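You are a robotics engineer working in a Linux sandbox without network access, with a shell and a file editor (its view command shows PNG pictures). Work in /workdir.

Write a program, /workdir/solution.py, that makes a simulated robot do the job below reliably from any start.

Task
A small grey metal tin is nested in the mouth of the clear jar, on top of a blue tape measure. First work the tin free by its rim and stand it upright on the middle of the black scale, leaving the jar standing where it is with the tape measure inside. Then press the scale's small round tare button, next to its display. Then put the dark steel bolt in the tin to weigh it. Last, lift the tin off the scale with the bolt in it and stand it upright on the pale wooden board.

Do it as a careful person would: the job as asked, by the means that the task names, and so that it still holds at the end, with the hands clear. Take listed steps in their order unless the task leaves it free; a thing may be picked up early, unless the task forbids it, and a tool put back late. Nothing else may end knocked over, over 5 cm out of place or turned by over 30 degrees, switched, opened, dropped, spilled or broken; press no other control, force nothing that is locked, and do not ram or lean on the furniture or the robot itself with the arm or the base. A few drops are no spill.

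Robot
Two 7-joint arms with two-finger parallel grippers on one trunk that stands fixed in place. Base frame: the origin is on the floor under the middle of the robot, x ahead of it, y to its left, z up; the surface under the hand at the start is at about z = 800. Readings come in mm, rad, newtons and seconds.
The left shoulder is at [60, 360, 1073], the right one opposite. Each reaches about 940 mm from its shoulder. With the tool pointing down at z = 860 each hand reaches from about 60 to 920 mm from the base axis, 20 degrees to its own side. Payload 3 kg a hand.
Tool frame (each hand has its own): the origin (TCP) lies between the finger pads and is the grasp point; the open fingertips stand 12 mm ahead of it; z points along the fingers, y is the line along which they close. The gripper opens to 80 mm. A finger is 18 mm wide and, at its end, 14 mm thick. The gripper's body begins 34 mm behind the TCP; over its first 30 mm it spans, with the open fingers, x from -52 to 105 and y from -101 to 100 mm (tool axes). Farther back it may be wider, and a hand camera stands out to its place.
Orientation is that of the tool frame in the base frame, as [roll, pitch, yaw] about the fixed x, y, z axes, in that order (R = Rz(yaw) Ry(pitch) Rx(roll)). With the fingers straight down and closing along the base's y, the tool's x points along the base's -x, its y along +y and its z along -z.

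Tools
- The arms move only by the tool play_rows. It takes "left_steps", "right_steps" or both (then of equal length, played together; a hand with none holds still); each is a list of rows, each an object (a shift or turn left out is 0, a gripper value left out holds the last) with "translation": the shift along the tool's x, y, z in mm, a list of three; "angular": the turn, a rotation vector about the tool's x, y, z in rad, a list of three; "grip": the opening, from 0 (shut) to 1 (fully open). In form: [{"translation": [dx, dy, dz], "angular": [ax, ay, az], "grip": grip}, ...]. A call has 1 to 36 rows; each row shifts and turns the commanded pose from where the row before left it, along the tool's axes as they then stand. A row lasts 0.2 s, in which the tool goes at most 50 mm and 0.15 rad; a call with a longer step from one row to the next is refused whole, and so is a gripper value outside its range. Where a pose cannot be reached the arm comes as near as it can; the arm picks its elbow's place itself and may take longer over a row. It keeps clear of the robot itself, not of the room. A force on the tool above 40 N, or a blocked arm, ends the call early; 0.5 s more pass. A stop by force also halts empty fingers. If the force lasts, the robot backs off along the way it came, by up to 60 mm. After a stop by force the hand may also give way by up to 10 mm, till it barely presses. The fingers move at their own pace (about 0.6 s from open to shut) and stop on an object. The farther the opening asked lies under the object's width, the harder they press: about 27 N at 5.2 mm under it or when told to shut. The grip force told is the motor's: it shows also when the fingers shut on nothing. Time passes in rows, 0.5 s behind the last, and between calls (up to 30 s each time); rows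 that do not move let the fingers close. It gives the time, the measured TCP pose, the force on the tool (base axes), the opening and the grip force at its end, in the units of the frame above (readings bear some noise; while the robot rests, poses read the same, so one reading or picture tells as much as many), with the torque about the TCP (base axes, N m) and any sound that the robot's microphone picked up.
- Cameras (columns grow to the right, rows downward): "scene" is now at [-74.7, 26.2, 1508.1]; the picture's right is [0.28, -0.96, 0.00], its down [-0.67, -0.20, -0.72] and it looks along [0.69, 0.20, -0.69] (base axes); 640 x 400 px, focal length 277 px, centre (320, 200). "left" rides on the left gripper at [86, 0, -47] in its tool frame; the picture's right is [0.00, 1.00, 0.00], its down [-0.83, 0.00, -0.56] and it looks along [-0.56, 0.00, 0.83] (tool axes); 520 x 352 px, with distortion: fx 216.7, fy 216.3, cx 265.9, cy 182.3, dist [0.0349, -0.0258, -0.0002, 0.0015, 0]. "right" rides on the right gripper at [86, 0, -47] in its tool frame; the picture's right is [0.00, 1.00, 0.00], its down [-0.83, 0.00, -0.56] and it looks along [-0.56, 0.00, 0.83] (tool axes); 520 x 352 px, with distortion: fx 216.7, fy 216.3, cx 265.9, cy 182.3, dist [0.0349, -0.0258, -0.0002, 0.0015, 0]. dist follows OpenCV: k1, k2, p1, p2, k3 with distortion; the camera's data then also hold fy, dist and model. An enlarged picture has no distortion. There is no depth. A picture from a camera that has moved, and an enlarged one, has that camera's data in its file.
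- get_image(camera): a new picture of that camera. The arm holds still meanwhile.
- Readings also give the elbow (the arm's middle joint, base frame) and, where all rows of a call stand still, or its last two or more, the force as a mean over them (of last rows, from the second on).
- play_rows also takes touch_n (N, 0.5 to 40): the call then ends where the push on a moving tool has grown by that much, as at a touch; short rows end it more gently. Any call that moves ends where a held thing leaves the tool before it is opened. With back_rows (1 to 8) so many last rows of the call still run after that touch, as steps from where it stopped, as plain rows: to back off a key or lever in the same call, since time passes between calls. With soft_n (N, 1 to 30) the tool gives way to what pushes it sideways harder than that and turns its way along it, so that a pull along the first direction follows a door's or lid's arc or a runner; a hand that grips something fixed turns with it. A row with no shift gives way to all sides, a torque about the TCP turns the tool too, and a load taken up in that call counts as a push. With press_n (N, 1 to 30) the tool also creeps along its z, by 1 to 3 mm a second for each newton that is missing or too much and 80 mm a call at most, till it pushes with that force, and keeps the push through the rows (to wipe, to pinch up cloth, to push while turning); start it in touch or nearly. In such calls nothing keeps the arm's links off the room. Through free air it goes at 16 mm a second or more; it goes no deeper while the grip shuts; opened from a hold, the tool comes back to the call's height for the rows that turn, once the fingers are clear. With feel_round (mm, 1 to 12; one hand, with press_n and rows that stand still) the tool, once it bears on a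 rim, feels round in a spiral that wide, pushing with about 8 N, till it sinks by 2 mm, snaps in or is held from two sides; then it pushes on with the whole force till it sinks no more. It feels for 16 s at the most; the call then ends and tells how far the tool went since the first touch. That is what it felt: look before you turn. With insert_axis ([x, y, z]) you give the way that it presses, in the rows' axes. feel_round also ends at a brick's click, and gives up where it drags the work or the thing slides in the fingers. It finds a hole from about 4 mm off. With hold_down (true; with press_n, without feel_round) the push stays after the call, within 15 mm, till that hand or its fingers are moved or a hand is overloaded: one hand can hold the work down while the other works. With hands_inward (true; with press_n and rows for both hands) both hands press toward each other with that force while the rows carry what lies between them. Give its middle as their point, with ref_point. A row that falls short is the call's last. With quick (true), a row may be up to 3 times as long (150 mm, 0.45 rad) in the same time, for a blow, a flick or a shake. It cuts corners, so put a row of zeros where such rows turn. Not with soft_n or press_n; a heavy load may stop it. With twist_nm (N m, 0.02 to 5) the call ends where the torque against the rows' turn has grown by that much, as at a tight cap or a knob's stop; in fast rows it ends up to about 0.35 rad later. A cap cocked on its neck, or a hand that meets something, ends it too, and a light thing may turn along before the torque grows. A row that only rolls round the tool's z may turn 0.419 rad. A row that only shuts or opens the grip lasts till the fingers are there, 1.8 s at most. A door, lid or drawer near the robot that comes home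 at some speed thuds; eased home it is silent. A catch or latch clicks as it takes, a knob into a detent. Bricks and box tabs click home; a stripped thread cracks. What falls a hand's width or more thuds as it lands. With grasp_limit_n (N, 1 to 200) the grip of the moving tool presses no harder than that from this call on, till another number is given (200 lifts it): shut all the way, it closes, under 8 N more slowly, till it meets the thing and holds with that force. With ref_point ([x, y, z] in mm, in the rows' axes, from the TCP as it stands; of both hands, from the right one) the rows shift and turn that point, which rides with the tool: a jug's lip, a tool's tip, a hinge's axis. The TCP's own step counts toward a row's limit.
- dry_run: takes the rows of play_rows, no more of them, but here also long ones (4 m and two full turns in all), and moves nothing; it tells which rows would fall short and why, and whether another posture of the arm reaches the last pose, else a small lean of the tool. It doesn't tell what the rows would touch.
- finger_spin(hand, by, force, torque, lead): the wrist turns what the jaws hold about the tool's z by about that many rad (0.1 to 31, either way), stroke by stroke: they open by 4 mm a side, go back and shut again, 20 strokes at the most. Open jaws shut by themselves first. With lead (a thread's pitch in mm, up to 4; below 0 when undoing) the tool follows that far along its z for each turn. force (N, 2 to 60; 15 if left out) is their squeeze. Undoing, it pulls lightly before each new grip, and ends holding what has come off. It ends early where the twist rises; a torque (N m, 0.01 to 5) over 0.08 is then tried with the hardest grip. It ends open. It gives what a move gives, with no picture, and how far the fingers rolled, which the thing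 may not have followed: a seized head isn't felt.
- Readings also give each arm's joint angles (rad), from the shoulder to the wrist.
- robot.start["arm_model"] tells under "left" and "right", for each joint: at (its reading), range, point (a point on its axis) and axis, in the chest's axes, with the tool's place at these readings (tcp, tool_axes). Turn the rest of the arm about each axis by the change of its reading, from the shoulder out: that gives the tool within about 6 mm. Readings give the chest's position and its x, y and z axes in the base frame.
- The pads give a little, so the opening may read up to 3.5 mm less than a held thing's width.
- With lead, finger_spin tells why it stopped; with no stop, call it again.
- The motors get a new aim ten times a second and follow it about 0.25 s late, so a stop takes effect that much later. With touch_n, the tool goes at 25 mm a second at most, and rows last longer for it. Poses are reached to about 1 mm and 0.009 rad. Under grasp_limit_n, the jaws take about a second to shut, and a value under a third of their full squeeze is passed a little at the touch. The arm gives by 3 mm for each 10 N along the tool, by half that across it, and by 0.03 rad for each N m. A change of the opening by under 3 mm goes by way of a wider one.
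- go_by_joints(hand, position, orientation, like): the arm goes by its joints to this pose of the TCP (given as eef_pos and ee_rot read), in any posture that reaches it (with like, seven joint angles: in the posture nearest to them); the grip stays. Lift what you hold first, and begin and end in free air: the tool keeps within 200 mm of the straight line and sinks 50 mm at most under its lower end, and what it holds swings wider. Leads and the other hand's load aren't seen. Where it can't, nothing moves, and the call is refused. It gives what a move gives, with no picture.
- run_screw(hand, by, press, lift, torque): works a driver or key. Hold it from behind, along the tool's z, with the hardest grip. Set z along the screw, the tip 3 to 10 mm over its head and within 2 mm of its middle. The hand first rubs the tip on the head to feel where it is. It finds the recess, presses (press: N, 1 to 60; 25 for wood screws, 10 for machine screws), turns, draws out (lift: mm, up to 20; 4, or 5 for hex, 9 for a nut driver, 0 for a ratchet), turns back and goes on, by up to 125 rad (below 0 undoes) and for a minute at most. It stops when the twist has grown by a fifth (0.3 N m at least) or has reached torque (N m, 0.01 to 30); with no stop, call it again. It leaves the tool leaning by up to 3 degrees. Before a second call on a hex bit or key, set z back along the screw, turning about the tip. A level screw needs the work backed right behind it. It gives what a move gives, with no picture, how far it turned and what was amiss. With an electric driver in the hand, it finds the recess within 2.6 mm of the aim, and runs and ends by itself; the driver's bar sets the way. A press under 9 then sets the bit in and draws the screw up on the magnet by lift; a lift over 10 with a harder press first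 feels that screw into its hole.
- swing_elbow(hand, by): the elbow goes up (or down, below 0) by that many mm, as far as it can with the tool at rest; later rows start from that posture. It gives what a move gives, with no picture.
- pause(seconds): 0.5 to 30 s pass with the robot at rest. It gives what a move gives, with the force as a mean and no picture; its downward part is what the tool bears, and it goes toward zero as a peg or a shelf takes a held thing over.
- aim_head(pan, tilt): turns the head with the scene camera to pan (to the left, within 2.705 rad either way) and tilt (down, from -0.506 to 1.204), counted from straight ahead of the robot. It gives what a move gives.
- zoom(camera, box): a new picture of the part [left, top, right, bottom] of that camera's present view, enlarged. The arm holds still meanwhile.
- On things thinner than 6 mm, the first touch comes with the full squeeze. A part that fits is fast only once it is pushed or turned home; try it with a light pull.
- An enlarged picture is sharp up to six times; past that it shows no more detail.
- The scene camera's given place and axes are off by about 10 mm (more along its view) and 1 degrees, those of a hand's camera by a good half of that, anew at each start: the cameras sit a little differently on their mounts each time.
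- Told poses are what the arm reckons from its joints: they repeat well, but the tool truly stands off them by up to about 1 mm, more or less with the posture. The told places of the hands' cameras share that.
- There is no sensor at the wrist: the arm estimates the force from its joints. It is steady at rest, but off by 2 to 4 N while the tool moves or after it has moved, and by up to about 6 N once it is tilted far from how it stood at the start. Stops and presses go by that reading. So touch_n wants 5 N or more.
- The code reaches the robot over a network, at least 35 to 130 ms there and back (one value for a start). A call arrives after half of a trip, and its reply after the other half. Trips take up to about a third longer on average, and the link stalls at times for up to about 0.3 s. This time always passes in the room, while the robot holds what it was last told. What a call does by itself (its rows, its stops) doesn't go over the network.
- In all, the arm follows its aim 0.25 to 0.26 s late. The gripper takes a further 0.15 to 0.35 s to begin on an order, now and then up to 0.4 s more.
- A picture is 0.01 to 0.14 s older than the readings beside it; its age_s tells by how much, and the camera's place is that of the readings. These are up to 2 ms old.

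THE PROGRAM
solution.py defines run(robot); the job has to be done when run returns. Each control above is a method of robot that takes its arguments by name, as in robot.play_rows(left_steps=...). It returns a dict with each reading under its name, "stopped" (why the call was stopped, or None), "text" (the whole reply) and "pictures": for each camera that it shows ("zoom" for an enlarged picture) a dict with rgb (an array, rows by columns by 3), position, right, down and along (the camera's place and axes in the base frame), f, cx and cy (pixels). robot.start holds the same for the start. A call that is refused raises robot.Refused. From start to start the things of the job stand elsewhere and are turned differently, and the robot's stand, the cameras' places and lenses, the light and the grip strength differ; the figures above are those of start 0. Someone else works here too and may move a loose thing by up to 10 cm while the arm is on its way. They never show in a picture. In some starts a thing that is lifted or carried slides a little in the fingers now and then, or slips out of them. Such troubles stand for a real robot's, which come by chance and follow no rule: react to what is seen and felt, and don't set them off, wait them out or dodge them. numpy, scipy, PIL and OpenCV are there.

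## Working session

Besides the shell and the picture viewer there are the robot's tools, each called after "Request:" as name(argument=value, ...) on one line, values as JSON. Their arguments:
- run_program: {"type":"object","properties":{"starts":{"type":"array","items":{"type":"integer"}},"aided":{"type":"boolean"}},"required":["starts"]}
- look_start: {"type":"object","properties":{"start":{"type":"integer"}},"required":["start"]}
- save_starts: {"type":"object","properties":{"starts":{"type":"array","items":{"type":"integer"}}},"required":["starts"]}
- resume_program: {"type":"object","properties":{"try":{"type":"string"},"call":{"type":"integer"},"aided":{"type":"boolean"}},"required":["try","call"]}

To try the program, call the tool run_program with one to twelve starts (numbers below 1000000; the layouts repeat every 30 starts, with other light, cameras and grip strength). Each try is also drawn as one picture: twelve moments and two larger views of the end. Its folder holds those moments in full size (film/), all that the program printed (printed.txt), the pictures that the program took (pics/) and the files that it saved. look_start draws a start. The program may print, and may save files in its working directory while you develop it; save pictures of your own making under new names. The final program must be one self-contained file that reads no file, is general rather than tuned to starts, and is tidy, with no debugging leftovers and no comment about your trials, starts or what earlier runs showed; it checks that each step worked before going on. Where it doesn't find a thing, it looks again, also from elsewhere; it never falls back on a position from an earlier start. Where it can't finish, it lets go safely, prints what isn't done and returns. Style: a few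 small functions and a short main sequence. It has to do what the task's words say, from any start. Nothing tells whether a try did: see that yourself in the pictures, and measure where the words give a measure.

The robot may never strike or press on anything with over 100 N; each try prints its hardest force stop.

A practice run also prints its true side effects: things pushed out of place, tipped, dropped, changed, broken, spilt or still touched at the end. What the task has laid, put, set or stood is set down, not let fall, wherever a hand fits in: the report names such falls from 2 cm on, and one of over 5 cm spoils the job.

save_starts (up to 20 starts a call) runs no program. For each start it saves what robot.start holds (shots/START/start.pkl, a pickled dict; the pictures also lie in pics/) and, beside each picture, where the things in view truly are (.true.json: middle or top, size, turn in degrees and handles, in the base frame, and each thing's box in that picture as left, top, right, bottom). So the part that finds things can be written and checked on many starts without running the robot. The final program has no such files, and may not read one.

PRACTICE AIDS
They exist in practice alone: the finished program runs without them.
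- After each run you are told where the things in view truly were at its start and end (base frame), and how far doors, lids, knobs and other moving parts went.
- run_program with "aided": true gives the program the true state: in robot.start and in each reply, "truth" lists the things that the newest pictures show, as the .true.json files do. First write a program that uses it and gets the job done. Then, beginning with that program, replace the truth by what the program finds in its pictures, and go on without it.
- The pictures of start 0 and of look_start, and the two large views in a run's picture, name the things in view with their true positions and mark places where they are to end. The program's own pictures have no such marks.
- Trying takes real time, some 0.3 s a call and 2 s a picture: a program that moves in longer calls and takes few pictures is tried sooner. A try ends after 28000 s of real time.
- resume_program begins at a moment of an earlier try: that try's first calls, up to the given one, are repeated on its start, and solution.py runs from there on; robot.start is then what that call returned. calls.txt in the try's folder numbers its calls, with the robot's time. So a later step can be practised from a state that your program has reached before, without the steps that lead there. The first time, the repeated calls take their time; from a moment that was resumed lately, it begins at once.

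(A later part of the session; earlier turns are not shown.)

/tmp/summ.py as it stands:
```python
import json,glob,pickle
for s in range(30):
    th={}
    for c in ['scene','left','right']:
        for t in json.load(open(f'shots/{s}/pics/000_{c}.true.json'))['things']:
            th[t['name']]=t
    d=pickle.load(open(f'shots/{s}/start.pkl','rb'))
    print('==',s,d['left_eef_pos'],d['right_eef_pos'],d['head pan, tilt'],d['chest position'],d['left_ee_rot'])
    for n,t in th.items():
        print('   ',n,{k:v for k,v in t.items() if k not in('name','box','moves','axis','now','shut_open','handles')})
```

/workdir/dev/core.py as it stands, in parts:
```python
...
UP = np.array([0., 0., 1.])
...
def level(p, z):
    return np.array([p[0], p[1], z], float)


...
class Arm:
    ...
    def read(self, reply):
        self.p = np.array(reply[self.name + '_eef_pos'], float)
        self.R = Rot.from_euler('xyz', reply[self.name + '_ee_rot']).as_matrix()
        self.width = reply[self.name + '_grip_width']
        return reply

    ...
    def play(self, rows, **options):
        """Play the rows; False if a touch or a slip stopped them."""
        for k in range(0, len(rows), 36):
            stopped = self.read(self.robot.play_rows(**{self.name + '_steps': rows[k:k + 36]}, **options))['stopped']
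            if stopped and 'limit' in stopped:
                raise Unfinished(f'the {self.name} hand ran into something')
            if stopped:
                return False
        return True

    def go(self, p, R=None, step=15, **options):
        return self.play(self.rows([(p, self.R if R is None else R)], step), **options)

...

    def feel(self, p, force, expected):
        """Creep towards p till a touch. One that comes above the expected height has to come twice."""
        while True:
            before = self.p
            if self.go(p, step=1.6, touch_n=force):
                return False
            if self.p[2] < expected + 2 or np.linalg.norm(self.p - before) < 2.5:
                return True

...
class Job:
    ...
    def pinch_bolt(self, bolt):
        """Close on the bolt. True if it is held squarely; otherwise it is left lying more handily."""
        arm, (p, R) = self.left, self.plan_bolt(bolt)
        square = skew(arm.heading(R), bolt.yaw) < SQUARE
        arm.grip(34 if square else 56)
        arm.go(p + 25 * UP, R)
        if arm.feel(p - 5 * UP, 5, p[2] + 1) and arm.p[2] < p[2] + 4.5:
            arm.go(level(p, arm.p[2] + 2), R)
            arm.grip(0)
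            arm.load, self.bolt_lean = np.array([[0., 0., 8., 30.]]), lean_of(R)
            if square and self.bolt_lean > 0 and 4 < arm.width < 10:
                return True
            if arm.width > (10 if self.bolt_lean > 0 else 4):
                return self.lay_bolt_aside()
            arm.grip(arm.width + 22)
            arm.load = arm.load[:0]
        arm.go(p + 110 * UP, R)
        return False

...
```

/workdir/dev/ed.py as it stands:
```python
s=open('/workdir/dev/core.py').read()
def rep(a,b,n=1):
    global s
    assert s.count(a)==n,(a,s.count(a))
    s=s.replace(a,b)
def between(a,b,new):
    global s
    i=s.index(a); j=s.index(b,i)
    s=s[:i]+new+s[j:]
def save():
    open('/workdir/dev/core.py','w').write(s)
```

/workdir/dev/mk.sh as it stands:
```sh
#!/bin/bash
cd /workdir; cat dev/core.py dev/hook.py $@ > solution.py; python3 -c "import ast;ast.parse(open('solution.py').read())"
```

Request:
resume_program(try="022_start429659", call=40)

```text
start 429659: the program ran to its end; ended at 249 s after 113 calls; force stops 4, the hardest at 40 N; side effects: none; picture: runs/026_start429659/film.png
truly, at the start (base frame, mm): small tin middle [810.0, -126.0, 906.0], turned -90.0 degrees; kitchen scale pan top [668.0, 160.0, 818.0], turned -90.0 degrees; kitchen scale tare button middle [564.0, 105.0, 819.0], slid to -0.0 (shut 0.0, open 2.0); bolt middle [796.0, 90.0, 806.0], turned -138.0 degrees; cage base board middle [626.0, -158.0, 807.0], turned -82.0 degrees; bottle cap middle [889.0, -331.0, 995.0], turned -70.0 degrees; water bottle middle [889.0, -331.0, 899.0], turned -70.0 degrees; brush jar middle [810.0, -130.0, 860.0], turned -90.0 degrees
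truly, at the end (base frame, mm): small tin middle [810.0, -126.0, 906.0], turned -90.0 degrees; kitchen scale pan top [668.0, 160.0, 818.0], turned -90.0 degrees; kitchen scale tare button middle [564.0, 105.0, 819.0], slid to -0.0 (shut 0.0, open 2.0); bolt middle [797.0, 90.0, 806.0], turned -113.0 degrees; cage base board middle [626.0, -158.0, 807.0], turned -82.0 degrees; kitchen scale middle [650.0, 160.0, 809.0], turned -90.0 degrees; bent wire middle [971.0, -5.0, 805.0], turned -83.0 degrees; long-nose pliers middle [1014.0, 134.0, 807.0], turned 2.0 degrees; long-nose pliers handle middle [993.0, 157.0, 807.0], turned to 0.0 degrees (shut 0.0, open 30.0); tape measure middle [810.0, -130.0, 837.0], turned -90.0 degrees; brush jar middle [810.0, -130.0, 860.0], turned -90.0 degrees; long mesh panel middle [1007.0, -12.0, 802.0], turned -84.0 degrees; long mesh panel middle [1014.0, -18.0, 804.0], turned -81.0 degrees; wire frame middle [1092.0, 62.0, 801.0], turned -102.0 degrees; spike stand middle [1026.0, 233.0, 867.0], turned -90.0 degrees; mesh square middle [1041.0, 233.0, 848.0], turned -90.0 degrees
truly, parts that move: kitchen scale tare button slides from 0 (shut) to 2 (open) mm: -0 at the start, -0 to -0 on the way, -0 at the end; long-nose pliers handle turns from 0 (shut) to 30 (open) degrees: 0 at the start, 0 to 0 on the way, 0 at the end
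0.8 t@815.1/1 t@815.2/1 t@815.3/1 t@815.2/-1 t@815.3/0 t@815.2/-1 t@815.2/1 t@815.1/1 t@815.3/0 t@815.3/1 t@815.4/-0 t@815.2/-1 t@815.2/0 t@815.0/1
1.6 t@815.2/-1 t@815.2/1 t@815.2/0 t@815.1/-0 t@815.2/0 t@815.3/2 t@815.2/-1 t@815.3/0 t@815.4/1 t@815.1/-1 t@815.2/0 t@815.1/0 t@815.4/1 t@815.2/2
2.4 t@815.1/-0 t@815.0/0 LIMIT 40 N @815.3/1 t@815.1/1 t@815.4/2 t@815.2/0 t@815.2/2 t@815.3/1 t@815.3/1 t@815.3/1 t@815.3/1 LIMIT 40 N @815.1/2 t@815.1/0 LIMIT 40 N @815.2/0
4.0 t@815.2/-0 t@815.2/1 t@815.4/3 t@815.1/0 LIMIT 40 N @815.1/2 t@815.2/1 t@815.2/-1 t@815.2/0 t@815.2/0 t@815.0/1 t@815.1/2 t@815.3/0 t@815.3/1 t@815.3/1
```

```bash
cd /workdir/dev && cp core.py core_v3.py && python3 - <<'EOF'
from ed import *
rep("""            if stopped and 'limit' in stopped:
""", """            if stopped and 'limit' in stopped and 'touch_n' not in options:
""")
rep("""    def feel(self, p, force, expected):
""", """    def feel(self, p, force, expected, step=1.6):
""")
rep("self.go(p, step=1.6, touch_n=force)", "self.go(p, step=step, touch_n=force)")
rep("""        arm.go(p + 25 * UP, R)
        if arm.feel(p - 5 * UP, 5, p[2] + 1) and""", """        arm.go(p + 22 * UP, R)
        if arm.feel(p - 5 * UP, 5, p[2] + 1, step=0.8) and""")
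save()
EOF
diff core_v3.py core.py; cd .. && dev/mk.sh && python3 -c "
import random
random.seed(77)
s=[random.randrange(200,33000)*30+k for k in list(range(30))+[29,29,1,14,0,10]]
random.shuffle(s)
print(s[:12]);print(s[12:24]);print(s[24:])
print([x for x in s if __import__('glob').glob(f'/workdir/runs/*_start{x}')])
"
```

```text
431c431
<             if stopped and 'limit' in stopped:
---
>             if stopped and 'limit' in stopped and 'touch_n' not in options:
446c446
<     def feel(self, p, force, expected):
---
>     def feel(self, p, force, expected, step=1.6):
450c450
<             if self.go(p, step=1.6, touch_n=force):
---
>             if self.go(p, step=step, touch_n=force):
637,638c637,638
<         arm.go(p + 25 * UP, R)
<         if arm.feel(p - 5 * UP, 5, p[2] + 1) and arm.p[2] < p[2] + 4.5:
---
>         arm.go(p + 22 * UP, R)
>         if arm.feel(p - 5 * UP, 5, p[2] + 1, step=0.8) and arm.p[2] < p[2] + 4.5:
[385684, 929393, 866459, 382886, 983443, 473558, 422894, 147327, 291999, 10780, 502860, 202291]
[652590, 393932, 449545, 517882, 381975, 177411, 942307, 165178, 638059, 657738, 61752, 646741]
[769936, 556391, 478803, 156029, 409014, 236630, 345494, 365537, 178540, 232205, 399479, 580716]
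[]
```

```bash
cd /workdir && cat dev/core.py > solution.py && cat >> solution.py <<'EOF'


def run(robot):
    arm = Arm.__new__(Arm)
    arm.robot, arm.name, arm.side = robot, 'left', 1
    arm.read(robot.start)
    top, R = arm.p.copy(), arm.R.copy()
    rng = np.random.default_rng(1)
    for step, n in ((0.8, 40), (2.4, 24)):
        out = []
        for k in range(n):
            arm.go(level(top, 822 + rng.uniform(0, 4)), R)
            out.append((arm.feel(level(top, 808.6), 5, 814.6, step), round(arm.p[2], 1)))
        print(step, 'all touched', all(a for a, _ in out), 'z', min(z for _, z in out), max(z for _, z in out),
              robot.pause(seconds=0.5)['text'].split('\n')[-1])
    arm.go(top, R)
EOF
```

```text
(no output)
```

Request:
resume_program(try="022_start429659", call=40)

```text
start 429659: the program ran to its end; ended at 307 s after 131 calls; force stops 0; side effects: none; picture: runs/027_start429659/film.png
truly, at the start (base frame, mm): small tin middle [810.0, -126.0, 906.0], turned -90.0 degrees; kitchen scale pan top [668.0, 160.0, 818.0], turned -90.0 degrees; kitchen scale tare button middle [564.0, 105.0, 819.0], slid to -0.0 (shut 0.0, open 2.0); bolt middle [796.0, 90.0, 806.0], turned -138.0 degrees; cage base board middle [626.0, -158.0, 807.0], turned -82.0 degrees; bottle cap middle [889.0, -331.0, 995.0], turned -70.0 degrees; water bottle middle [889.0, -331.0, 899.0], turned -70.0 degrees; brush jar middle [810.0, -130.0, 860.0], turned -90.0 degrees
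truly, at the end (base frame, mm): small tin middle [810.0, -126.0, 906.0], turned -90.0 degrees; kitchen scale pan top [668.0, 160.0, 818.0], turned -90.0 degrees; bolt middle [797.0, 90.0, 806.0], turned -113.0 degrees; cage base board middle [626.0, -158.0, 807.0], turned -82.0 degrees; kitchen scale middle [650.0, 160.0, 809.0], turned -90.0 degrees; bent wire middle [971.0, -5.0, 805.0], turned -83.0 degrees; long-nose pliers middle [1014.0, 134.0, 807.0], turned 2.0 degrees; long-nose pliers handle middle [993.0, 157.0, 807.0], turned to 0.0 degrees (shut 0.0, open 30.0); tape measure middle [810.0, -130.0, 837.0], turned -90.0 degrees; brush jar middle [810.0, -130.0, 860.0], turned -90.0 degrees; long mesh panel middle [1007.0, -12.0, 802.0], turned -84.0 degrees; long mesh panel middle [1014.0, -18.0, 804.0], turned -81.0 degrees; row of wire tips middle [1040.0, 191.0, 834.0], turned to -0.0 degrees (shut 0.0, open 120.0); row of wire tips middle [1041.0, 191.0, 837.0], turned to -0.0 degrees (shut 0.0, open 120.0); row of wire tips middle [1042.0, 190.0, 836.0], turned to -0.0 degrees (shut 0.0, open 120.0); row of wire tips middle [1042.0, 190.0, 830.0], turned to -0.0 degrees (shut 0.0, open 120.0)
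truly, parts that move: kitchen scale tare button slides from 0 (shut) to 2 (open) mm: -0 at the start, -0 to -0 on the way, -0 at the end; long-nose pliers handle turns from 0 (shut) to 30 (open) degrees: 0 at the start, 0 to 0 on the way, 0 at the end; row of wire tips turns from 0 (shut) to 120 (open) degrees: -0 at the start, -0 to -0 on the way, -0 at the end; row of wire tips turns from 0 (shut) to 120 (open) degrees: -0 at the start, -0 to -0 on the way, -0 at the end; row of wire tips turns from 0 (shut) to 120 (open) degrees: -0 at the start, -0 to -0 on the way, -0 at the end; row of wire tips turns from 0 (shut) to 120 (open) degrees: -0 at the start, -0 to -0 on the way, -0 at the end; row of wire tips turns from 0 (shut) to 120 (open) degrees: -0 at the start, -0 to -0 on the way, -0 at the end
0.8 all touched True z 815.0 815.5 head pan, tilt: [0.0, 0.723]
2.4 all touched True z 815.0 815.4 head pan, tilt: [0.0, 0.723]
```

```bash
cd /workdir && dev/mk.sh
```

```text
(no output)
```

Request:
run_program(starts=[385684,929393,866459,382886,983443,473558,422894,147327,291999,10780,502860,202291])

```text
start 385684: the program ran to its end; ended at 211 s after 113 calls; force stops 0; side effects: none; picture: runs/028_start385684/film.png
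truly, at the start (base frame, mm): small tin middle [809.0, -126.0, 906.0], turned -90.0 degrees; kitchen scale pan top [668.0, 160.0, 818.0], turned -90.0 degrees; kitchen scale tare button middle [564.0, 105.0, 819.0], slid to -0.0 (shut 0.0, open 2.0); bolt middle [808.0, 192.0, 806.0], turned -25.0 degrees; cage base board middle [585.0, -132.0, 807.0], turned -93.0 degrees; bottle cap middle [889.0, -331.0, 995.0], turned -70.0 degrees; brush jar middle [810.0, -130.0, 860.0], turned -90.0 degrees; tape measure middle [810.0, -130.0, 837.0], turned -90.0 degrees; kitchen scale middle [650.0, 160.0, 809.0], turned -90.0 degrees; water bottle middle [889.0, -331.0, 899.0], turned -70.0 degrees
truly, at the end (base frame, mm): small tin middle [585.0, -133.0, 850.0], turned -86.0 degrees; kitchen scale pan top [668.0, 160.0, 818.0], turned -90.0 degrees; kitchen scale tare button middle [564.0, 105.0, 819.0], slid to -0.0 (shut 0.0, open 2.0); bolt middle [580.0, -139.0, 825.0], turned -53.0 degrees; cage base board middle [585.0, -132.0, 807.0], turned -93.0 degrees; bottle cap middle [889.0, -331.0, 995.0], turned -70.0 degrees; kitchen scale middle [650.0, 160.0, 809.0], turned -90.0 degrees
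truly, parts that move: kitchen scale tare button slides from 0 (shut) to 2 (open) mm: -0 at the start, -0 to 1.5 on the way, -0 at the end; long-nose pliers handle turns from 0 (shut) to 30 (open) degrees: 0 at the start, 0 to 0 on the way, 0 at the end
Done.
time 211.4 calls 113 views 32

start 929393: the program ran to its end; ended at 212 s after 114 calls; force stops 0; side effects: none; picture: runs/028_start929393/film.png
truly, at the start (base frame, mm): small tin middle [809.0, -176.0, 906.0], turned -90.0 degrees; kitchen scale pan top [668.0, 110.0, 818.0], turned -90.0 degrees; kitchen scale tare button middle [564.0, 55.0, 819.0], slid to -0.0 (shut 0.0, open 2.0); bolt middle [849.0, 9.0, 806.0], turned 153.0 degrees; cage base board middle [604.0, -178.0, 807.0], turned 100.0 degrees; kitchen scale middle [650.0, 110.0, 809.0], turned -90.0 degrees
truly, at the end (base frame, mm): small tin middle [609.0, -181.0, 850.0], turned -94.0 degrees; kitchen scale pan top [668.0, 110.0, 818.0], turned -90.0 degrees; kitchen scale tare button middle [564.0, 55.0, 819.0], slid to -0.0 (shut 0.0, open 2.0); bolt middle [609.0, -165.0, 825.0], turned 90.0 degrees; cage base board middle [604.0, -178.0, 807.0], turned 100.0 degrees; bottle cap middle [889.0, -381.0, 995.0], turned -70.0 degrees
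truly, parts that move: kitchen scale tare button slides from 0 (shut) to 2 (open) mm: -0 at the start, -0 to 1.6 on the way, -0 at the end; row of wire tips turns from 0 (shut) to 120 (open) degrees: -0 at the start, -0 to -0 on the way, -0 at the end; long-nose pliers handle turns from 0 (shut) to 30 (open) degrees: 0 at the start, 0 to 0 on the way, 0 at the end
Done.
time 212.2 calls 114 views 32

start 866459: the program ran to its end; ended at 212 s after 113 calls; force stops 0; side effects: none; picture: runs/028_start866459/film.png
truly, at the start (base frame, mm): small tin middle [809.0, -126.0, 906.0], turned -90.0 degrees; kitchen scale pan top [668.0, 160.0, 818.0], turned -90.0 degrees; kitchen scale tare button middle [564.0, 105.0, 819.0], slid to -0.0 (shut 0.0, open 2.0); bolt middle [796.0, 90.0, 806.0], turned -138.0 degrees; cage base board middle [626.0, -158.0, 807.0], turned -82.0 degrees; bottle cap middle [889.0, -331.0, 995.0], turned -70.0 degrees
truly, at the end (base frame, mm): small tin middle [627.0, -160.0, 850.0], turned -85.0 degrees; kitchen scale pan top [668.0, 160.0, 818.0], turned -90.0 degrees; kitchen scale tare button middle [564.0, 105.0, 819.0], slid to -0.0 (shut 0.0, open 2.0); bolt middle [624.0, -166.0, 825.0], turned -56.0 degrees; cage base board middle [626.0, -158.0, 807.0], turned -82.0 degrees; bottle cap middle [889.0, -331.0, 995.0], turned -70.0 degrees; kitchen scale middle [650.0, 160.0, 809.0], turned -90.0 degrees
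truly, parts that move: kitchen scale tare button slides from 0 (shut) to 2 (open) mm: -0 at the start, -0 to 1.6 on the way, -0 at the end; row of wire ends turns from 0 (shut) to 100 (open) degrees: -0 at the start, -0 to -0 on the way, -0 at the end; row of wire tips turns from 0 (shut) to 120 (open) degrees: -0 at the start, -0 to -0 on the way, -0 at the end; long-nose pliers handle turns from 0 (shut) to 30 (open) degrees: 0 at the start, 0 to 0 on the way, 0 at the end; row of wire tips turns from 0 (shut) to 120 (open) degrees: -0 at the start, -0 to -0 on the way, -0 at the end; row of wire tips turns from 0 (shut) to 120 (open) degrees: -0 at the start, -0 to -0 on the way, -0 at the end
Done.
time 211.5 calls 113 views 32

start 382886: the program ran to its end; ended at 215 s after 113 calls; force stops 0; side effects: none; picture: runs/028_start382886/film.png
truly, at the start (base frame, mm): small tin middle [809.0, -126.0, 906.0], turned -90.0 degrees; kitchen scale pan top [668.0, 160.0, 818.0], turned -90.0 degrees; kitchen scale tare button middle [564.0, 105.0, 819.0], slid to -0.0 (shut 0.0, open 2.0); bolt middle [864.0, 122.0, 806.0], turned 177.0 degrees; cage base board middle [600.0, -112.0, 807.0], turned -94.0 degrees; bottle cap middle [889.0, -331.0, 995.0], turned -70.0 degrees
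truly, at the end (base frame, mm): small tin middle [600.0, -115.0, 850.0], turned -80.0 degrees; kitchen scale pan top [668.0, 160.0, 818.0], turned -90.0 degrees; kitchen scale tare button middle [564.0, 105.0, 819.0], slid to -0.0 (shut 0.0, open 2.0); bolt middle [594.0, -116.0, 825.0], turned 129.0 degrees; cage base board middle [600.0, -112.0, 807.0], turned -94.0 degrees; bottle cap middle [889.0, -331.0, 995.0], turned -70.0 degrees; kitchen scale middle [650.0, 160.0, 809.0], turned -90.0 degrees
truly, parts that move: kitchen scale tare button slides from 0 (shut) to 2 (open) mm: -0 at the start, -0 to 1.6 on the way, -0 at the end; long-nose pliers handle turns from 0 (shut) to 30 (open) degrees: 0 at the start, 0 to 0 on the way, 0 at the end; row of wire ends turns from 0 (shut) to 100 (open) degrees: 0 at the start, 0 to 0 on the way, 0 at the end; row of wire tips turns from 0 (shut) to 120 (open) degrees: -0 at the start, -0 to -0 on the way, -0 at the end; row of wire tips turns from 0 (shut) to 120 (open) degrees: -0 at the start, -0 to -0 on the way, -0 at the end
Done.
time 215.3 calls 113 views 32

start 983443: the program ran to its end; ended at 215 s after 113 calls; force stops 0; side effects: none; picture: runs/028_start983443/film.png
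truly, at the start (base frame, mm): small tin middle [809.0, -126.0, 906.0], turned -90.0 degrees; kitchen scale pan top [668.0, 160.0, 818.0], turned -90.0 degrees; kitchen scale tare button middle [564.0, 105.0, 819.0], slid to -0.0 (shut 0.0, open 2.0); bolt middle [899.0, 153.0, 806.0], turned -156.0 degrees; cage base board middle [596.0, -233.0, 807.0], turned -78.0 degrees; kitchen scale middle [650.0, 160.0, 809.0], turned -90.0 degrees
truly, at the end (base frame, mm): small tin middle [597.0, -234.0, 850.0], turned -101.0 degrees; kitchen scale pan top [668.0, 160.0, 818.0], turned -90.0 degrees; kitchen scale tare button middle [564.0, 105.0, 819.0], slid to -0.0 (shut 0.0, open 2.0); bolt middle [597.0, -234.0, 825.0], turned -70.0 degrees; cage base board middle [596.0, -233.0, 807.0], turned -78.0 degrees; bottle cap middle [889.0, -331.0, 995.0], turned -70.0 degrees; kitchen scale middle [650.0, 160.0, 809.0], turned -90.0 degrees
truly, parts that move: kitchen scale tare button slides from 0 (shut) to 2 (open) mm: -0 at the start, -0 to 1.5 on the way, -0 at the end; row of wire ends turns from 0 (shut) to 100 (open) degrees: -0 at the start, -0 to -0 on the way, -0 at the end; row of wire tips turns from 0 (shut) to 120 (open) degrees: -0 at the start, -0 to -0 on the way, -0 at the end; long-nose pliers handle turns from 0 (shut) to 30 (open) degrees: 0 at the start, 0 to 0 on the way, 0 at the end; row of wire ends turns from 0 (shut) to 100 (open) degrees: 0 at the start, 0 to 0 on the way, 0 at the end; row of wire tips turns from 0 (shut) to 120 (open) degrees: -0 at the start, -0 to -0 on the way, -0 at the end; row of wire tips turns from 0 (shut) to 120 (open) degrees: -0 at the start, -0 to -0 on the way, -0 at the end; row of wire tips turns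 from 0 (shut) to 120 (open) degrees: -0 at the start, -0 to -0 on the way, -0 at the end
Done.
time 215.2 calls 113 views 32

start 473558: the program ran to its end; ended at 203 s after 102 calls; force stops 0; side effects: none; picture: runs/028_start473558/film.png
truly, at the start (base frame, mm): small tin middle [809.0, -76.0, 906.0], turned -90.0 degrees; kitchen scale pan top [668.0, 210.0, 818.0], turned -90.0 degrees; kitchen scale tare button middle [564.0, 155.0, 819.0], slid to -0.0 (shut 0.0, open 2.0); bolt middle [841.0, 186.0, 806.0], turned -122.0 degrees; cage base board middle [623.0, -252.0, 807.0], turned -66.0 degrees; bottle cap middle [889.0, -281.0, 995.0], turned -70.0 degrees; water bottle middle [889.0, -281.0, 899.0], turned -70.0 degrees; brush jar middle [810.0, -80.0, 860.0], turned -90.0 degrees; kitchen scale middle [650.0, 210.0, 809.0], turned -90.0 degrees; tape measure middle [810.0, -80.0, 837.0], turned -90.0 degrees; wire frame middle [917.0, -280.0, 812.0], turned -92.0 degrees; wire frame middle [913.0, -281.0, 808.0], turned -92.0 degrees; wire frame middle [923.0, -272.0, 814.0], turned -84.0 degrees; wire frame middle [921.0, -278.0, 810.0], turned -84.0 degrees
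truly, at the end (base frame, mm): small tin middle [624.0, -255.0, 850.0], turned -101.0 degrees; kitchen scale pan top [668.0, 210.0, 818.0], turned -90.0 degrees; kitchen scale tare button middle [564.0, 155.0, 819.0], slid to -0.0 (shut 0.0, open 2.0); bolt middle [618.0, -259.0, 825.0], turned -59.0 degrees; cage base board middle [623.0, -252.0, 807.0], turned -66.0 degrees; kitchen scale middle [650.0, 210.0, 809.0], turned -90.0 degrees; bottle cap middle [889.0, -281.0, 995.0], turned -70.0 degrees
truly, parts that move: kitchen scale tare button slides from 0 (shut) to 2 (open) mm: -0 at the start, -0 to 1.7 on the way, -0 at the end; long-nose pliers handle turns from 0 (shut) to 30 (open) degrees: 0 at the start, 0 to 0 on the way, 0 at the end; row of wire tips turns from 0 (shut) to 120 (open) degrees: -0 at the start, -0 to -0 on the way, -0 at the end; row of wire tips turns from 0 (shut) to 120 (open) degrees: -0 at the start, -0 to -0 on the way, -0 at the end; row of wire ends turns from 0 (shut) to 100 (open) degrees: 0 at the start, 0 to 0 on the way, 0 at the end; row of wire tips turns from 0 (shut) to 120 (open) degrees: -0 at the start, -0 to -0 on the way, -0 at the end; row of wire ends turns from 0 (shut) to 100 (open) degrees: 0 at the start, 0 to 0 on the way, 0 at the end; row of wire tips turns from 0 (shut) to 120 (open) degrees: -0 at the start, -0 to -0 on the way, -0 at the end
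Done.
time 202.7 calls 102 views 31

start 422894: the program ran to its end; ended at 220 s after 113 calls; force stops 0; side effects: none; picture: runs/028_start422894/film.png
truly, at the start (base frame, mm): small tin middle [759.0, -126.0, 906.0], turned -90.0 degrees; kitchen scale pan top [618.0, 160.0, 818.0], turned -90.0 degrees; kitchen scale tare button middle [514.0, 105.0, 819.0], slid to -0.0 (shut 0.0, open 2.0); bolt middle [827.0, 122.0, 806.0], turned -20.0 degrees; cage base board middle [575.0, -150.0, 807.0], turned 86.0 degrees; bottle cap middle [839.0, -331.0, 995.0], turned -70.0 degrees; brush jar middle [760.0, -130.0, 860.0], turned -90.0 degrees; water bottle middle [839.0, -331.0, 899.0], turned -70.0 degrees; tape measure middle [760.0, -130.0, 837.0], turned -90.0 degrees; kitchen scale middle [600.0, 160.0, 809.0], turned -90.0 degrees
truly, at the end (base frame, mm): small tin middle [577.0, -151.0, 850.0], turned -90.0 degrees; kitchen scale pan top [618.0, 160.0, 818.0], turned -90.0 degrees; kitchen scale tare button middle [514.0, 105.0, 819.0], slid to -0.0 (shut 0.0, open 2.0); bolt middle [581.0, -144.0, 825.0], turned -75.0 degrees; cage base board middle [575.0, -150.0, 807.0], turned 86.0 degrees; bottle cap middle [839.0, -331.0, 995.0], turned -70.0 degrees; kitchen scale middle [600.0, 160.0, 809.0], turned -90.0 degrees; water bottle middle [839.0, -331.0, 899.0], turned -70.0 degrees
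truly, parts that move: kitchen scale tare button slides from 0 (shut) to 2 (open) mm: -0 at the start, -0 to 1.6 on the way, -0 at the end; row of wire tips turns from 0 (shut) to 120 (open) degrees: -0 at the start, -0 to -0 on the way, -0 at the end; row of wire ends turns from 0 (shut) to 100 (open) degrees: -0 at the start, -0 to -0 on the way, -0 at the end; row of wire ends turns from 0 (shut) to 100 (open) degrees: -0 at the start, -0 to -0 on the way, -0 at the end; row of wire tips turns from 0 (shut) to 120 (open) degrees: -0 at the start, -0 to -0 on the way, -0 at the end; row of wire tips turns from 0 (shut) to 120 (open) degrees: -0 at the start, -0 to -0 on the way, -0 at the end; row of wire ends turns from 0 (shut) to 100 (open) degrees: 0 at the start, 0 to 0 on the way, 0 at the end; row of wire tips turns from 0 (shut) to 120 (open) degrees: -0 at the start, -0 to -0 on the way, -0 at the end
Done.
time 220.3 calls 113 views 32

start 147327: the program ran to its end; ended at 214 s after 114 calls; force stops 0; side effects: none; picture: runs/028_start147327/film.png
truly, at the start (base frame, mm): small tin middle [810.0, -126.0, 906.0], turned -90.0 degrees; kitchen scale pan top [668.0, 160.0, 818.0], turned -90.0 degrees; kitchen scale tare button middle [564.0, 105.0, 819.0], slid to -0.0 (shut 0.0, open 2.0); bolt middle [818.0, 17.0, 806.0], turned -13.0 degrees; cage base board middle [615.0, -317.0, 807.0], turned 4.0 degrees; kitchen scale middle [650.0, 160.0, 809.0], turned -90.0 degrees; bottle cap middle [889.0, -331.0, 995.0], turned -70.0 degrees
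truly, at the end (base frame, mm): small tin middle [614.0, -317.0, 850.0], turned -100.0 degrees; kitchen scale pan top [668.0, 160.0, 818.0], turned -90.0 degrees; kitchen scale tare button middle [564.0, 105.0, 819.0], slid to -0.0 (shut 0.0, open 2.0); bolt middle [609.0, -319.0, 825.0], turned 105.0 degrees; cage base board middle [615.0, -317.0, 807.0], turned 4.0 degrees; bottle cap middle [889.0, -331.0, 995.0], turned -70.0 degrees; kitchen scale middle [650.0, 160.0, 809.0], turned -90.0 degrees
truly, parts that move: kitchen scale tare button slides from 0 (shut) to 2 (open) mm: -0 at the start, -0 to 1.5 on the way, -0 at the end; row of wire ends turns from 0 (shut) to 100 (open) degrees: -0 at the start, -0 to -0 on the way, -0 at the end; row of wire tips turns from 0 (shut) to 120 (open) degrees: -0 at the start, -0 to -0 on the way, -0 at the end; long-nose pliers handle turns from 0 (shut) to 30 (open) degrees: 0 at the start, 0 to 0 on the way, 0 at the end; row of wire ends turns from 0 (shut) to 100 (open) degrees: 0 at the start, 0 to 0 on the way, 0 at the end; row of wire tips turns from 0 (shut) to 120 (open) degrees: -0 at the start, -0 to -0 on the way, -0 at the end; row of wire tips turns from 0 (shut) to 120 (open) degrees: -0 at the start, -0 to -0 on the way, -0 at the end
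Done.
time 214.2 calls 114 views 32

start 291999: the program ran to its end; ended at 220 s after 113 calls; force stops 0; side effects: none; picture: runs/028_start291999/film.png
truly, at the start (base frame, mm): small tin middle [809.0, -126.0, 906.0], turned -90.0 degrees; kitchen scale pan top [668.0, 160.0, 818.0], turned -90.0 degrees; kitchen scale tare button middle [564.0, 105.0, 819.0], slid to -0.0 (shut 0.0, open 2.0); bolt middle [899.0, 105.0, 806.0], turned 0.0 degrees; cage base board middle [667.0, -219.0, 807.0], turned -89.0 degrees; kitchen scale middle [650.0, 160.0, 809.0], turned -90.0 degrees
truly, at the end (base frame, mm): small tin middle [669.0, -223.0, 850.0], turned -98.0 degrees; kitchen scale pan top [668.0, 160.0, 818.0], turned -90.0 degrees; kitchen scale tare button middle [564.0, 105.0, 819.0], slid to -0.0 (shut 0.0, open 2.0); bolt middle [665.0, -228.0, 825.0], turned 118.0 degrees; cage base board middle [667.0, -219.0, 807.0], turned -89.0 degrees; bottle cap middle [889.0, -331.0, 995.0], turned -70.0 degrees; kitchen scale middle [650.0, 160.0, 809.0], turned -90.0 degrees
truly, parts that move: kitchen scale tare button slides from 0 (shut) to 2 (open) mm: -0 at the start, -0 to 1.6 on the way, -0 at the end; row of wire tips turns from 0 (shut) to 120 (open) degrees: -0 at the start, -0 to -0 on the way, -0 at the end; long-nose pliers handle turns from 0 (shut) to 30 (open) degrees: 0 at the start, 0 to 0 on the way, 0 at the end
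Done.
time 219.9 calls 113 views 32

start 10780: the program ran to its end; ended at 223 s after 113 calls; force stops 0; side effects: none; picture: runs/028_start10780/film.png
truly, at the start (base frame, mm): small tin middle [810.0, -126.0, 906.0], turned -90.0 degrees; kitchen scale pan top [668.0, 160.0, 818.0], turned -90.0 degrees; kitchen scale tare button middle [564.0, 105.0, 819.0], slid to -0.0 (shut 0.0, open 2.0); bolt middle [851.0, 81.0, 806.0], turned 5.0 degrees; cage base board middle [625.0, -253.0, 807.0], turned 122.0 degrees; kitchen scale middle [650.0, 160.0, 809.0], turned -90.0 degrees; bottle cap middle [889.0, -331.0, 995.0], turned -70.0 degrees
truly, at the end (base frame, mm): small tin middle [626.0, -254.0, 850.0], turned -103.0 degrees; kitchen scale pan top [668.0, 160.0, 818.0], turned -90.0 degrees; kitchen scale tare button middle [564.0, 105.0, 819.0], slid to -0.0 (shut 0.0, open 2.0); bolt middle [629.0, -255.0, 825.0], turned 92.0 degrees; cage base board middle [625.0, -253.0, 807.0], turned 122.0 degrees; bottle cap middle [889.0, -331.0, 995.0], turned -70.0 degrees; kitchen scale middle [650.0, 160.0, 809.0], turned -90.0 degrees
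truly, parts that move: kitchen scale tare button slides from 0 (shut) to 2 (open) mm: -0 at the start, -0 to 1.6 on the way, -0 at the end; long-nose pliers handle turns from 0 (shut) to 30 (open) degrees: 0 at the start, 0 to 0 on the way, 0 at the end
Done.
time 223.1 calls 113 views 32

start 502860: the program ran to its end; ended at 211 s after 113 calls; force stops 0; side effects: none; picture: runs/028_start502860/film.png
truly, at the start (base frame, mm): small tin middle [809.0, -126.0, 906.0], turned -90.0 degrees; kitchen scale pan top [668.0, 160.0, 818.0], turned -90.0 degrees; kitchen scale tare button middle [564.0, 105.0, 819.0], slid to -0.0 (shut 0.0, open 2.0); bolt middle [856.0, 78.0, 806.0], turned 173.0 degrees; cage base board middle [608.0, -81.0, 807.0], turned 85.0 degrees; kitchen scale middle [650.0, 160.0, 809.0], turned -90.0 degrees; bottle cap middle [889.0, -331.0, 995.0], turned -70.0 degrees; brush jar middle [810.0, -130.0, 860.0], turned -90.0 degrees; tape measure middle [810.0, -130.0, 837.0], turned -90.0 degrees
truly, at the end (base frame, mm): small tin middle [607.0, -83.0, 850.0], turned -76.0 degrees; kitchen scale pan top [668.0, 160.0, 818.0], turned -90.0 degrees; kitchen scale tare button middle [564.0, 105.0, 819.0], slid to -0.0 (shut 0.0, open 2.0); bolt middle [600.0, -84.0, 825.0], turned 130.0 degrees; cage base board middle [608.0, -81.0, 807.0], turned 85.0 degrees; bottle cap middle [889.0, -331.0, 995.0], turned -70.0 degrees; kitchen scale middle [650.0, 160.0, 809.0], turned -90.0 degrees
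truly, parts that move: kitchen scale tare button slides from 0 (shut) to 2 (open) mm: -0 at the start, -0 to 1.6 on the way, -0 at the end; row of wire tips turns from 0 (shut) to 120 (open) degrees: -0 at the start, -0 to -0 on the way, -0 at the end; long-nose pliers handle turns from 0 (shut) to 30 (open) degrees: 0 at the start, 0 to 0 on the way, 0 at the end; row of wire tips turns from 0 (shut) to 120 (open) degrees: -0 at the start, -0 to -0 on the way, -0 at the end; row of wire tips turns from 0 (shut) to 120 (open) degrees: -0 at the start, -0 to -0 on the way, -0 at the end
Done.
time 211.3 calls 113 views 32

start 202291: the program ran to its end; ended at 256 s after 135 calls; force stops 0; side effects: none; picture: runs/028_start202291/film.png
truly, at the start (base frame, mm): small tin middle [809.0, -76.0, 906.0], turned -90.0 degrees; kitchen scale pan top [668.0, 210.0, 818.0], turned -90.0 degrees; kitchen scale tare button middle [564.0, 155.0, 819.0], slid to -0.0 (shut 0.0, open 2.0); bolt middle [799.0, 116.0, 806.0], turned -12.0 degrees; cage base board middle [588.0, -114.0, 807.0], turned 91.0 degrees; kitchen scale middle [650.0, 210.0, 809.0], turned -90.0 degrees; bottle cap middle [889.0, -281.0, 995.0], turned -70.0 degrees; brush jar middle [810.0, -80.0, 860.0], turned -90.0 degrees; tape measure middle [810.0, -80.0, 837.0], turned -90.0 degrees
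truly, at the end (base frame, mm): small tin middle [592.0, -117.0, 850.0], turned -90.0 degrees; kitchen scale pan top [668.0, 210.0, 818.0], turned -90.0 degrees; kitchen scale tare button middle [564.0, 155.0, 819.0], slid to -0.0 (shut 0.0, open 2.0); bolt middle [585.0, -119.0, 825.0], turned -43.0 degrees; cage base board middle [588.0, -114.0, 807.0], turned 91.0 degrees; kitchen scale middle [650.0, 210.0, 809.0], turned -90.0 degrees; bottle cap middle [889.0, -281.0, 995.0], turned -70.0 degrees
truly, parts that move: kitchen scale tare button slides from 0 (shut) to 2 (open) mm: -0 at the start, -0 to 1.5 on the way, -0 at the end; long-nose pliers handle turns from 0 (shut) to 30 (open) degrees: 0 at the start, 0 to 0 on the way, 0 at the end; row of wire tips turns from 0 (shut) to 120 (open) degrees: -0 at the start, -0 to -0 on the way, -0 at the end; row of wire tips turns from 0 (shut) to 120 (open) degrees: -0 at the start, -0 to -0 on the way, -0 at the end; row of wire tips turns from 0 (shut) to 120 (open) degrees: -0 at the start, -0 to -0 on the way, -0 at the end
Done.
time 256.1 calls 135 views 34
```

```bash
cd /workdir && python3 dev/summ.py 028 && python3 - <<'EOF'
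import sys; sys.path.insert(0,'dev')
import numpy as np, core
class Fake:
    def play_rows(self, **k):
        return dict(left_eef_pos=[790.7,91.9,815.3], left_ee_rot=[3.141,-0.435,-0.246], left_grip_width=34.3,
                    stopped='stopped in row 17 (left hand): the force on the tool passed its limit at 40 N (the readings are from after the stop); the commanded pose is now the measured one')
a=core.Arm.__new__(core.Arm); a.robot,a.name,a.side=Fake(),'left',1
a.read(dict(left_eef_pos=[790.7,91.9,835.6], left_ee_rot=[3.141,-0.435,-0.246], left_grip_width=34.3))
print('feel ->', a.feel(np.array([790.7,91.9,808.6]),5,814.6,0.8), a.p)
try: a.go(np.array([790.,90.,900.]))
except core.Unfinished as e: print('free move ->', e)
EOF
sed -n '/> fetch_bolt/,/> tare/p' runs/028_start202291/log.txt | grep -v 'choose\|plan_bolt\|spot_rim' | cut -c1-150 | head -90
```

```text
028_start10780 pb pb tin dz+1 w4.5/4.5/4.5 z:T tin dz+1 w4.8/4.5/4.5 | Done. time 223.1 calls 113 views 32
028_start147327 pb pb tin dz+2 w4.5/4.2/4.2 z:T tin dz+2 w4.2/4.2/4.2 | Done. time 214.2 calls 114 views 32
028_start202291 pb pb pb pb tin dz+2 w4.6/4.6/4.6 z:T tin dz+1 w4.6/4.6/4.6 | Done. time 256.1 calls 135 views 34
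028_start291999 pb pb tin dz+1 w4.6/4.6/4.6 z:T tin dz+0 w4.6/4.6/4.6 | Done. time 219.9 calls 113 views 32
028_start382886 pb pb tin dz+1 w4.2/4.2/4.2 z:T tin dz+2 w4.2/4.0/4.0 | Done. time 215.3 calls 113 views 32
028_start385684 pb pb tin dz-0 w4.3/4.3/4.3 z:T tin dz+0 w4.7/4.3/4.3 | Done. time 211.4 calls 113 views 32
028_start422894 pb pb tin dz+1 w4.6/4.6/4.6 z:T tin dz+0 w4.6/4.6/4.6 | Done. time 220.3 calls 113 views 32
028_start473558 pb tin dz+1 w4.3/4.3/4.3 z:T tin dz+1 w4.3/4.3/4.3 | Done. time 202.7 calls 102 views 31
028_start502860 pb pb tin dz-0 w4.6/4.3/4.3 z:T tin dz-1 w4.3/4.3/4.3 | Done. time 211.3 calls 113 views 32
028_start866459 pb pb tin dz-1 w4.5/4.5/4.5 z:T tin dz-2 w4.3/4.2/4.2 | Done. time 211.5 calls 113 views 32
028_start929393 pb pb tin dz+2 w4.4/4.4/4.4 z:T tin dz+6 w4.6/4.4/4.4 | Done. time 212.2 calls 114 views 32
028_start983443 pb pb tin dz+1 w4.6/4.6/4.6 z:T tin dz+0 w4.8/4.8/4.8 | Done. time 215.2 calls 113 views 32
feel -> True [790.7  91.9 815.3]
free move -> the left hand ran into something
  23   38.2   > fetch_bolt  <itertools.chain object at 0x7f8d7e747190>
  23   38.2     = find_bolt  View#12 -> Spot([799. 116. 805.], 76.0, 0.82) [0.5s]
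  25   43.5     . l 14  [800.8 118.4 923. ] R(h 44, lean 25) w 60.0 F [0. 1. 1.] 
  26   43.5     = find_bolt  View#14 -> Spot([798.4 115.4 805. ], 78.0, 0.82) [0.2s]
  26   43.5     > pinch_bolt  Spot([798.4 115.4 805. ], 78.0, 0.82)
  28   45.3       . l 1  [800.8 118.4 923.3] R(h 44, lean 25) w 56.0 F [0. 1. 0.] 
  29   47.1       . l 6  [800.4 116.1 836.2] R(h 46, lean 25) w 56.0 F [0. 0. 1.] 
  30   53.8       . l 35 {'touch_n': 5} [800.3 115.8 815.5] R(h 46, lean 25) w 56.0 F [ 1. -0.  1.] STOP row 30 (left hand): touch; the commanded pose
  30   53.8       = feel left [799.7 116.8 808.6] 5 814.6 -> True [0.0s]
  31   54.6       . l 1  [800.3 116.8 817.9] R(h 46, lean 25) w 56.0 F [-1. -1.  1.] 
  32   56.0       . l 1  [800.2 116.8 817.8] R(h 46, lean 25) w 6.3 F [0. 1. 1.] 
  33   57.3       . l 1  [800.2 116.9 817.8] R(h 46, lean 25) w 28.3 F [-1.  1.  0.] 
  34   59.5       . l 8  [799.9 117.1 922.4] R(h 46, lean 25) w 28.3 F [-3. -0. -1.] 
  34   59.5     < pinch_bolt  -> False 
  36   61.7     . l 5  [802.  117.4 924.4] R(h 26, lean 25) w 60.3 F [-0. -0.  1.] 
  37   61.7     = find_bolt  View#15 -> Spot([796.9 113.5 805. ], 46.0, 0.81) [0.3s]
  37   61.7     > pinch_bolt  Spot([796.9 113.5 805. ], 46.0, 0.81)
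  39   63.5       . l 1  [802.1 117.4 924.3] R(h 26, lean 25) w 56.3 F [-0.  0.  1.] 
  40   65.3       . l 6  [798.4 114.4 835.2] R(h 26, lean 25) w 56.3 F [-0.  0.  1.] 
  41   71.9       . l 34 {'touch_n': 5} [798.6 115.5 815.6] R(h 26, lean 25) w 56.3 F [1. 0. 2.] STOP row 30 (left hand): touch; the commanded pose no
  41   71.9       = feel left [798.6 114.3 808.6] 5 814.6 -> True [0.0s]
  42   72.7       . l 1  [798.6 114.1 817.1] R(h 26, lean 25) w 56.3 F [ 1. -0.  1.] 
  43   74.3       . l 1  [799.  114.2 818.9] R(h 26, lean 25) w 6.1 F [1. 0. 2.] 
  44   75.5       . l 1  [798.8 114.2 817.6] R(h 26, lean 25) w 28.1 F [-0.  3.  2.] 
  45   77.7       . l 8  [798.6 114.3 923.6] R(h 26, lean 25) w 28.1 F [1. 1. 0.] 
  45   77.7     < pinch_bolt  -> False 
  47   79.9     . l 5  [801.5 113.9 923.5] R(h 6, lean 25) w 60.1 F [-0.  0.  2.] 
  48   79.9     = find_bolt  View#16 -> Spot([794.4 114.9 805. ], 28.0, 0.81) [0.2s]
  48   79.9     > pinch_bolt  Spot([794.4 114.9 805. ], 28.0, 0.81)
  50   82.0       . l 1  [801.6 114.  923.7] R(h 6, lean 25) w 56.1 F [0. 0. 1.] 
  51   83.8       . l 6  [795.  115.3 836.3] R(h 8, lean 24) w 56.1 F [-0.  1.  2.] 
  52   90.6       . l 35 {'touch_n': 5} [795.4 114.8 815.7] R(h 8, lean 24) w 56.1 F [-1.  1.  2.] STOP row 31 (left hand): touch; the commanded pose 
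  52   90.6       = feel left [796.3 115.2 808.6] 5 814.6 -> True [0.0s]
  53   91.4       . l 1  [797.  115.4 817.8] R(h 8, lean 25) w 56.1 F [-0.  0.  1.] 
  54   93.0       . l 1  [797.1 115.7 817.4] R(h 8, lean 25) w 6.2 F [1. 0. 1.] 
  55   94.2       . l 1  [797.1 115.7 817.4] R(h 8, lean 25) w 28.2 F [0. 0. 1.] 
  56   96.4       . l 8  [796.  114.9 924.6] R(h 8, lean 25) w 28.2 F [0. 0. 0.] 
  56   96.4     < pinch_bolt  -> False 
  58   98.2     . l 3  [791.2 114.6 922.6] R(h 4, lean 25) w 60.2 F [1. 0. 0.] 
  59   98.2     = find_bolt  View#17 -> Spot([796.  117.9 805. ], 10.0, 0.83) [0.3s]
  59   98.2     > pinch_bolt  Spot([796.  117.9 805. ], 10.0, 0.83)
  61  100.1       . l 1  [791.2 114.5 922.6] R(h 4, lean 25) w 34.2 F [1. 1. 0.] 
  62  101.9       . l 6  [790.6 116.6 836.6] R(h 6, lean 25) w 34.2 F [-1.  1.  1.] 
  63  108.7       . l 36 {'touch_n': 5} [791.  116.9 815.6] R(h 6, lean 25) w 34.2 F [0. 0. 2.] STOP row 31 (left hand): touch; the commanded pose now
  63  108.7       = feel left [791.  117.4 808.6] 5 814.6 -> True [0.0s]
  64  109.5       . l 1  [791.1 117.8 817.7] R(h 6, lean 25) w 34.2 F [1. 0. 1.] 
  65  110.7       . l 1  [791.  117.8 817.6] R(h 6, lean 25) w 6.4 F [1. 0. 1.] 
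  65  110.7     < pinch_bolt  -> True 
  65  110.7   > carry_bolt  [650.7 444.7 850. ] 15
  67  116.6     . l 21  [650.6 444.6 849.6] R(h 78, lean 15) w 6.1 F [-1.  1.  0.] 
  67  116.6 > tin_to_scale 
  67  116.6   > move_tin   'scale' [7] 18.0
  67  116.6     > see_scale  right
  68  122.4       . r 26  [ 619.5  181.1 1050.1] R(h 44, lean 34) w 80.0 F [ 0. -0. -0.] 
  69  122.4       = find_scale View#18 -> Spot([652. 208. 818.], 0.0, 0.88) [0.7s]
  69  122.4     < see_scale  -> [670. 208. 818.] 
  69  122.4     > see_tin  right [809.5 -74.4 940.5]
  70  126.0       . r 10  [ 770.5  -92.3 1050.7] R(h 21, lean 34) w 80.0 F [ 1.  1. -1.] 
  71  126.0       = fit_rim (View#19) Rim([809.5 -72.4 930. ], tilt 0.0@0, 0.80) -> Rim([809.7 -74.4 940.3], tilt 8.4@-67, 1.00) [0.0s]
  71  126.0     < see_tin  -> View#19 
  71  126.0     > pinch_tin  View#19
  73  128.4       . r 5  [ 821.8 -108.   987.3] R(h 20, lean 26) w 40.0 F [ 1.  1. -0.] 
  74  128.4       = fit_rim (View#19, View#20) Rim([809.7 -74.4 940.3], tilt 8.4@-67, 1.00) -> Rim([809.  -72.9 940.8], tilt 6.6@110, 0.95) [0.0s]
  74  128.4       = fit_rim (View#20) Rim([809.  -72.9 940.8], tilt 6.6@110, 0.95) -> Rim([808.6 -73.  940.9], tilt 6.8@93, 0.93) [0.0s]
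  76  129.7       . r 2  [ 821.9 -104.8  968.8] R(h 21, lean 26) w 40.0 F [ 0.  1. -0.] 
  77  134.3       . r 20 {'touch_n': 7} [ 822.3 -108.   937.4] R(h 21, lean 26) w 40.0 F [ 1.  0. -1.] 
  77  134.3       = feel right [ 822.2 -107.6  937. ] 7 937.0 -> False [0.0s]
  78  135.8       . r 1  [ 822.1 -107.4  938. ] R(h 21, lean 27) w 4.6 F [0. 1. 0.] 
  79  137.4       . r 5  [ 821.5 -105.6  962.7] R(h 21, lean 27) w 4.6 F [ 1.  0. -3.] 
  79  137.4     < pinch_tin  -> True 
  79  137.4     > stand_tin  'scale' [7] 18.0
  81  142.5       . r 22  [692.8 181.7 911.1] R(h 43, lean 26) w 4.6 F [ 1. -0. -0.] 
  82  142.5       > let_go right 881.0
  83  148.3         . r 36 {'touch_n': 6} [693.5 181.6 882.5] R(h 43, lean 26) w 4.6 F [0. 0. 1.] STOP row 23 (right hand): touch; the commanded pose 
  83  148.3         = feel right [692.8 181.7 800. ] 6 881.0 -> True [0.0s]
  84  149.5         . r 1  [692.8 181.1 882. ] R(h 43, lean 26) w 24.6 F [2. 0. 0.] 
  85  150.9         . r 4  [692.7 180.4 932. ] R(h 43, lean 26) w 24.6 F [1. 1. 0.] 
  85  150.9     < stand_tin  -> [667.3 206.6 878.1] 
  85  150.9     > see_scale  right
  86  153.8       . r 6  [ 622.2  177.  1050.2] R(h 44, lean 34) w 79.7 F [ 1. -0.  0.] 
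  87  153.8       = find_scale View#22 -> Spot([652. 208. 818.], 0.0, 0.87) [0.7s]
  87  153.8     < see_scale  -> [670. 208. 818.] 
  87  153.8     > see_tin  right [667.3 206.6 888. ]
  88  156.0       . r 4  [636.7 175.9 999.8] R(h 43, lean 34) w 79.7 F [-0. -0.  0.] 
  89  156.0       = fit_rim (View#23) Rim([671.3 206.6 895. ], tilt 0.0@0, 0.78) -> Rim([671.3 206.2 888.7], tilt 4.7@90, 0.99) [0.0s]
  89  156.0     < see_tin  -> View#23 
  89  156.0   < move_tin  -> View#23 
  89  156.0 > tare 
```

```bash
cd /workdir && cp dev/core.py solution.py && md5sum solution.py && tail -4 solution.py
```

```text
e965a61129169672c1eec582092906c0  solution.py
    for arm in (job.right, job.left):
        done &= carry_out(robot, [(f'taking the {arm.name} hand clear', arm.park)])
    if done:
        print('Done.')
```

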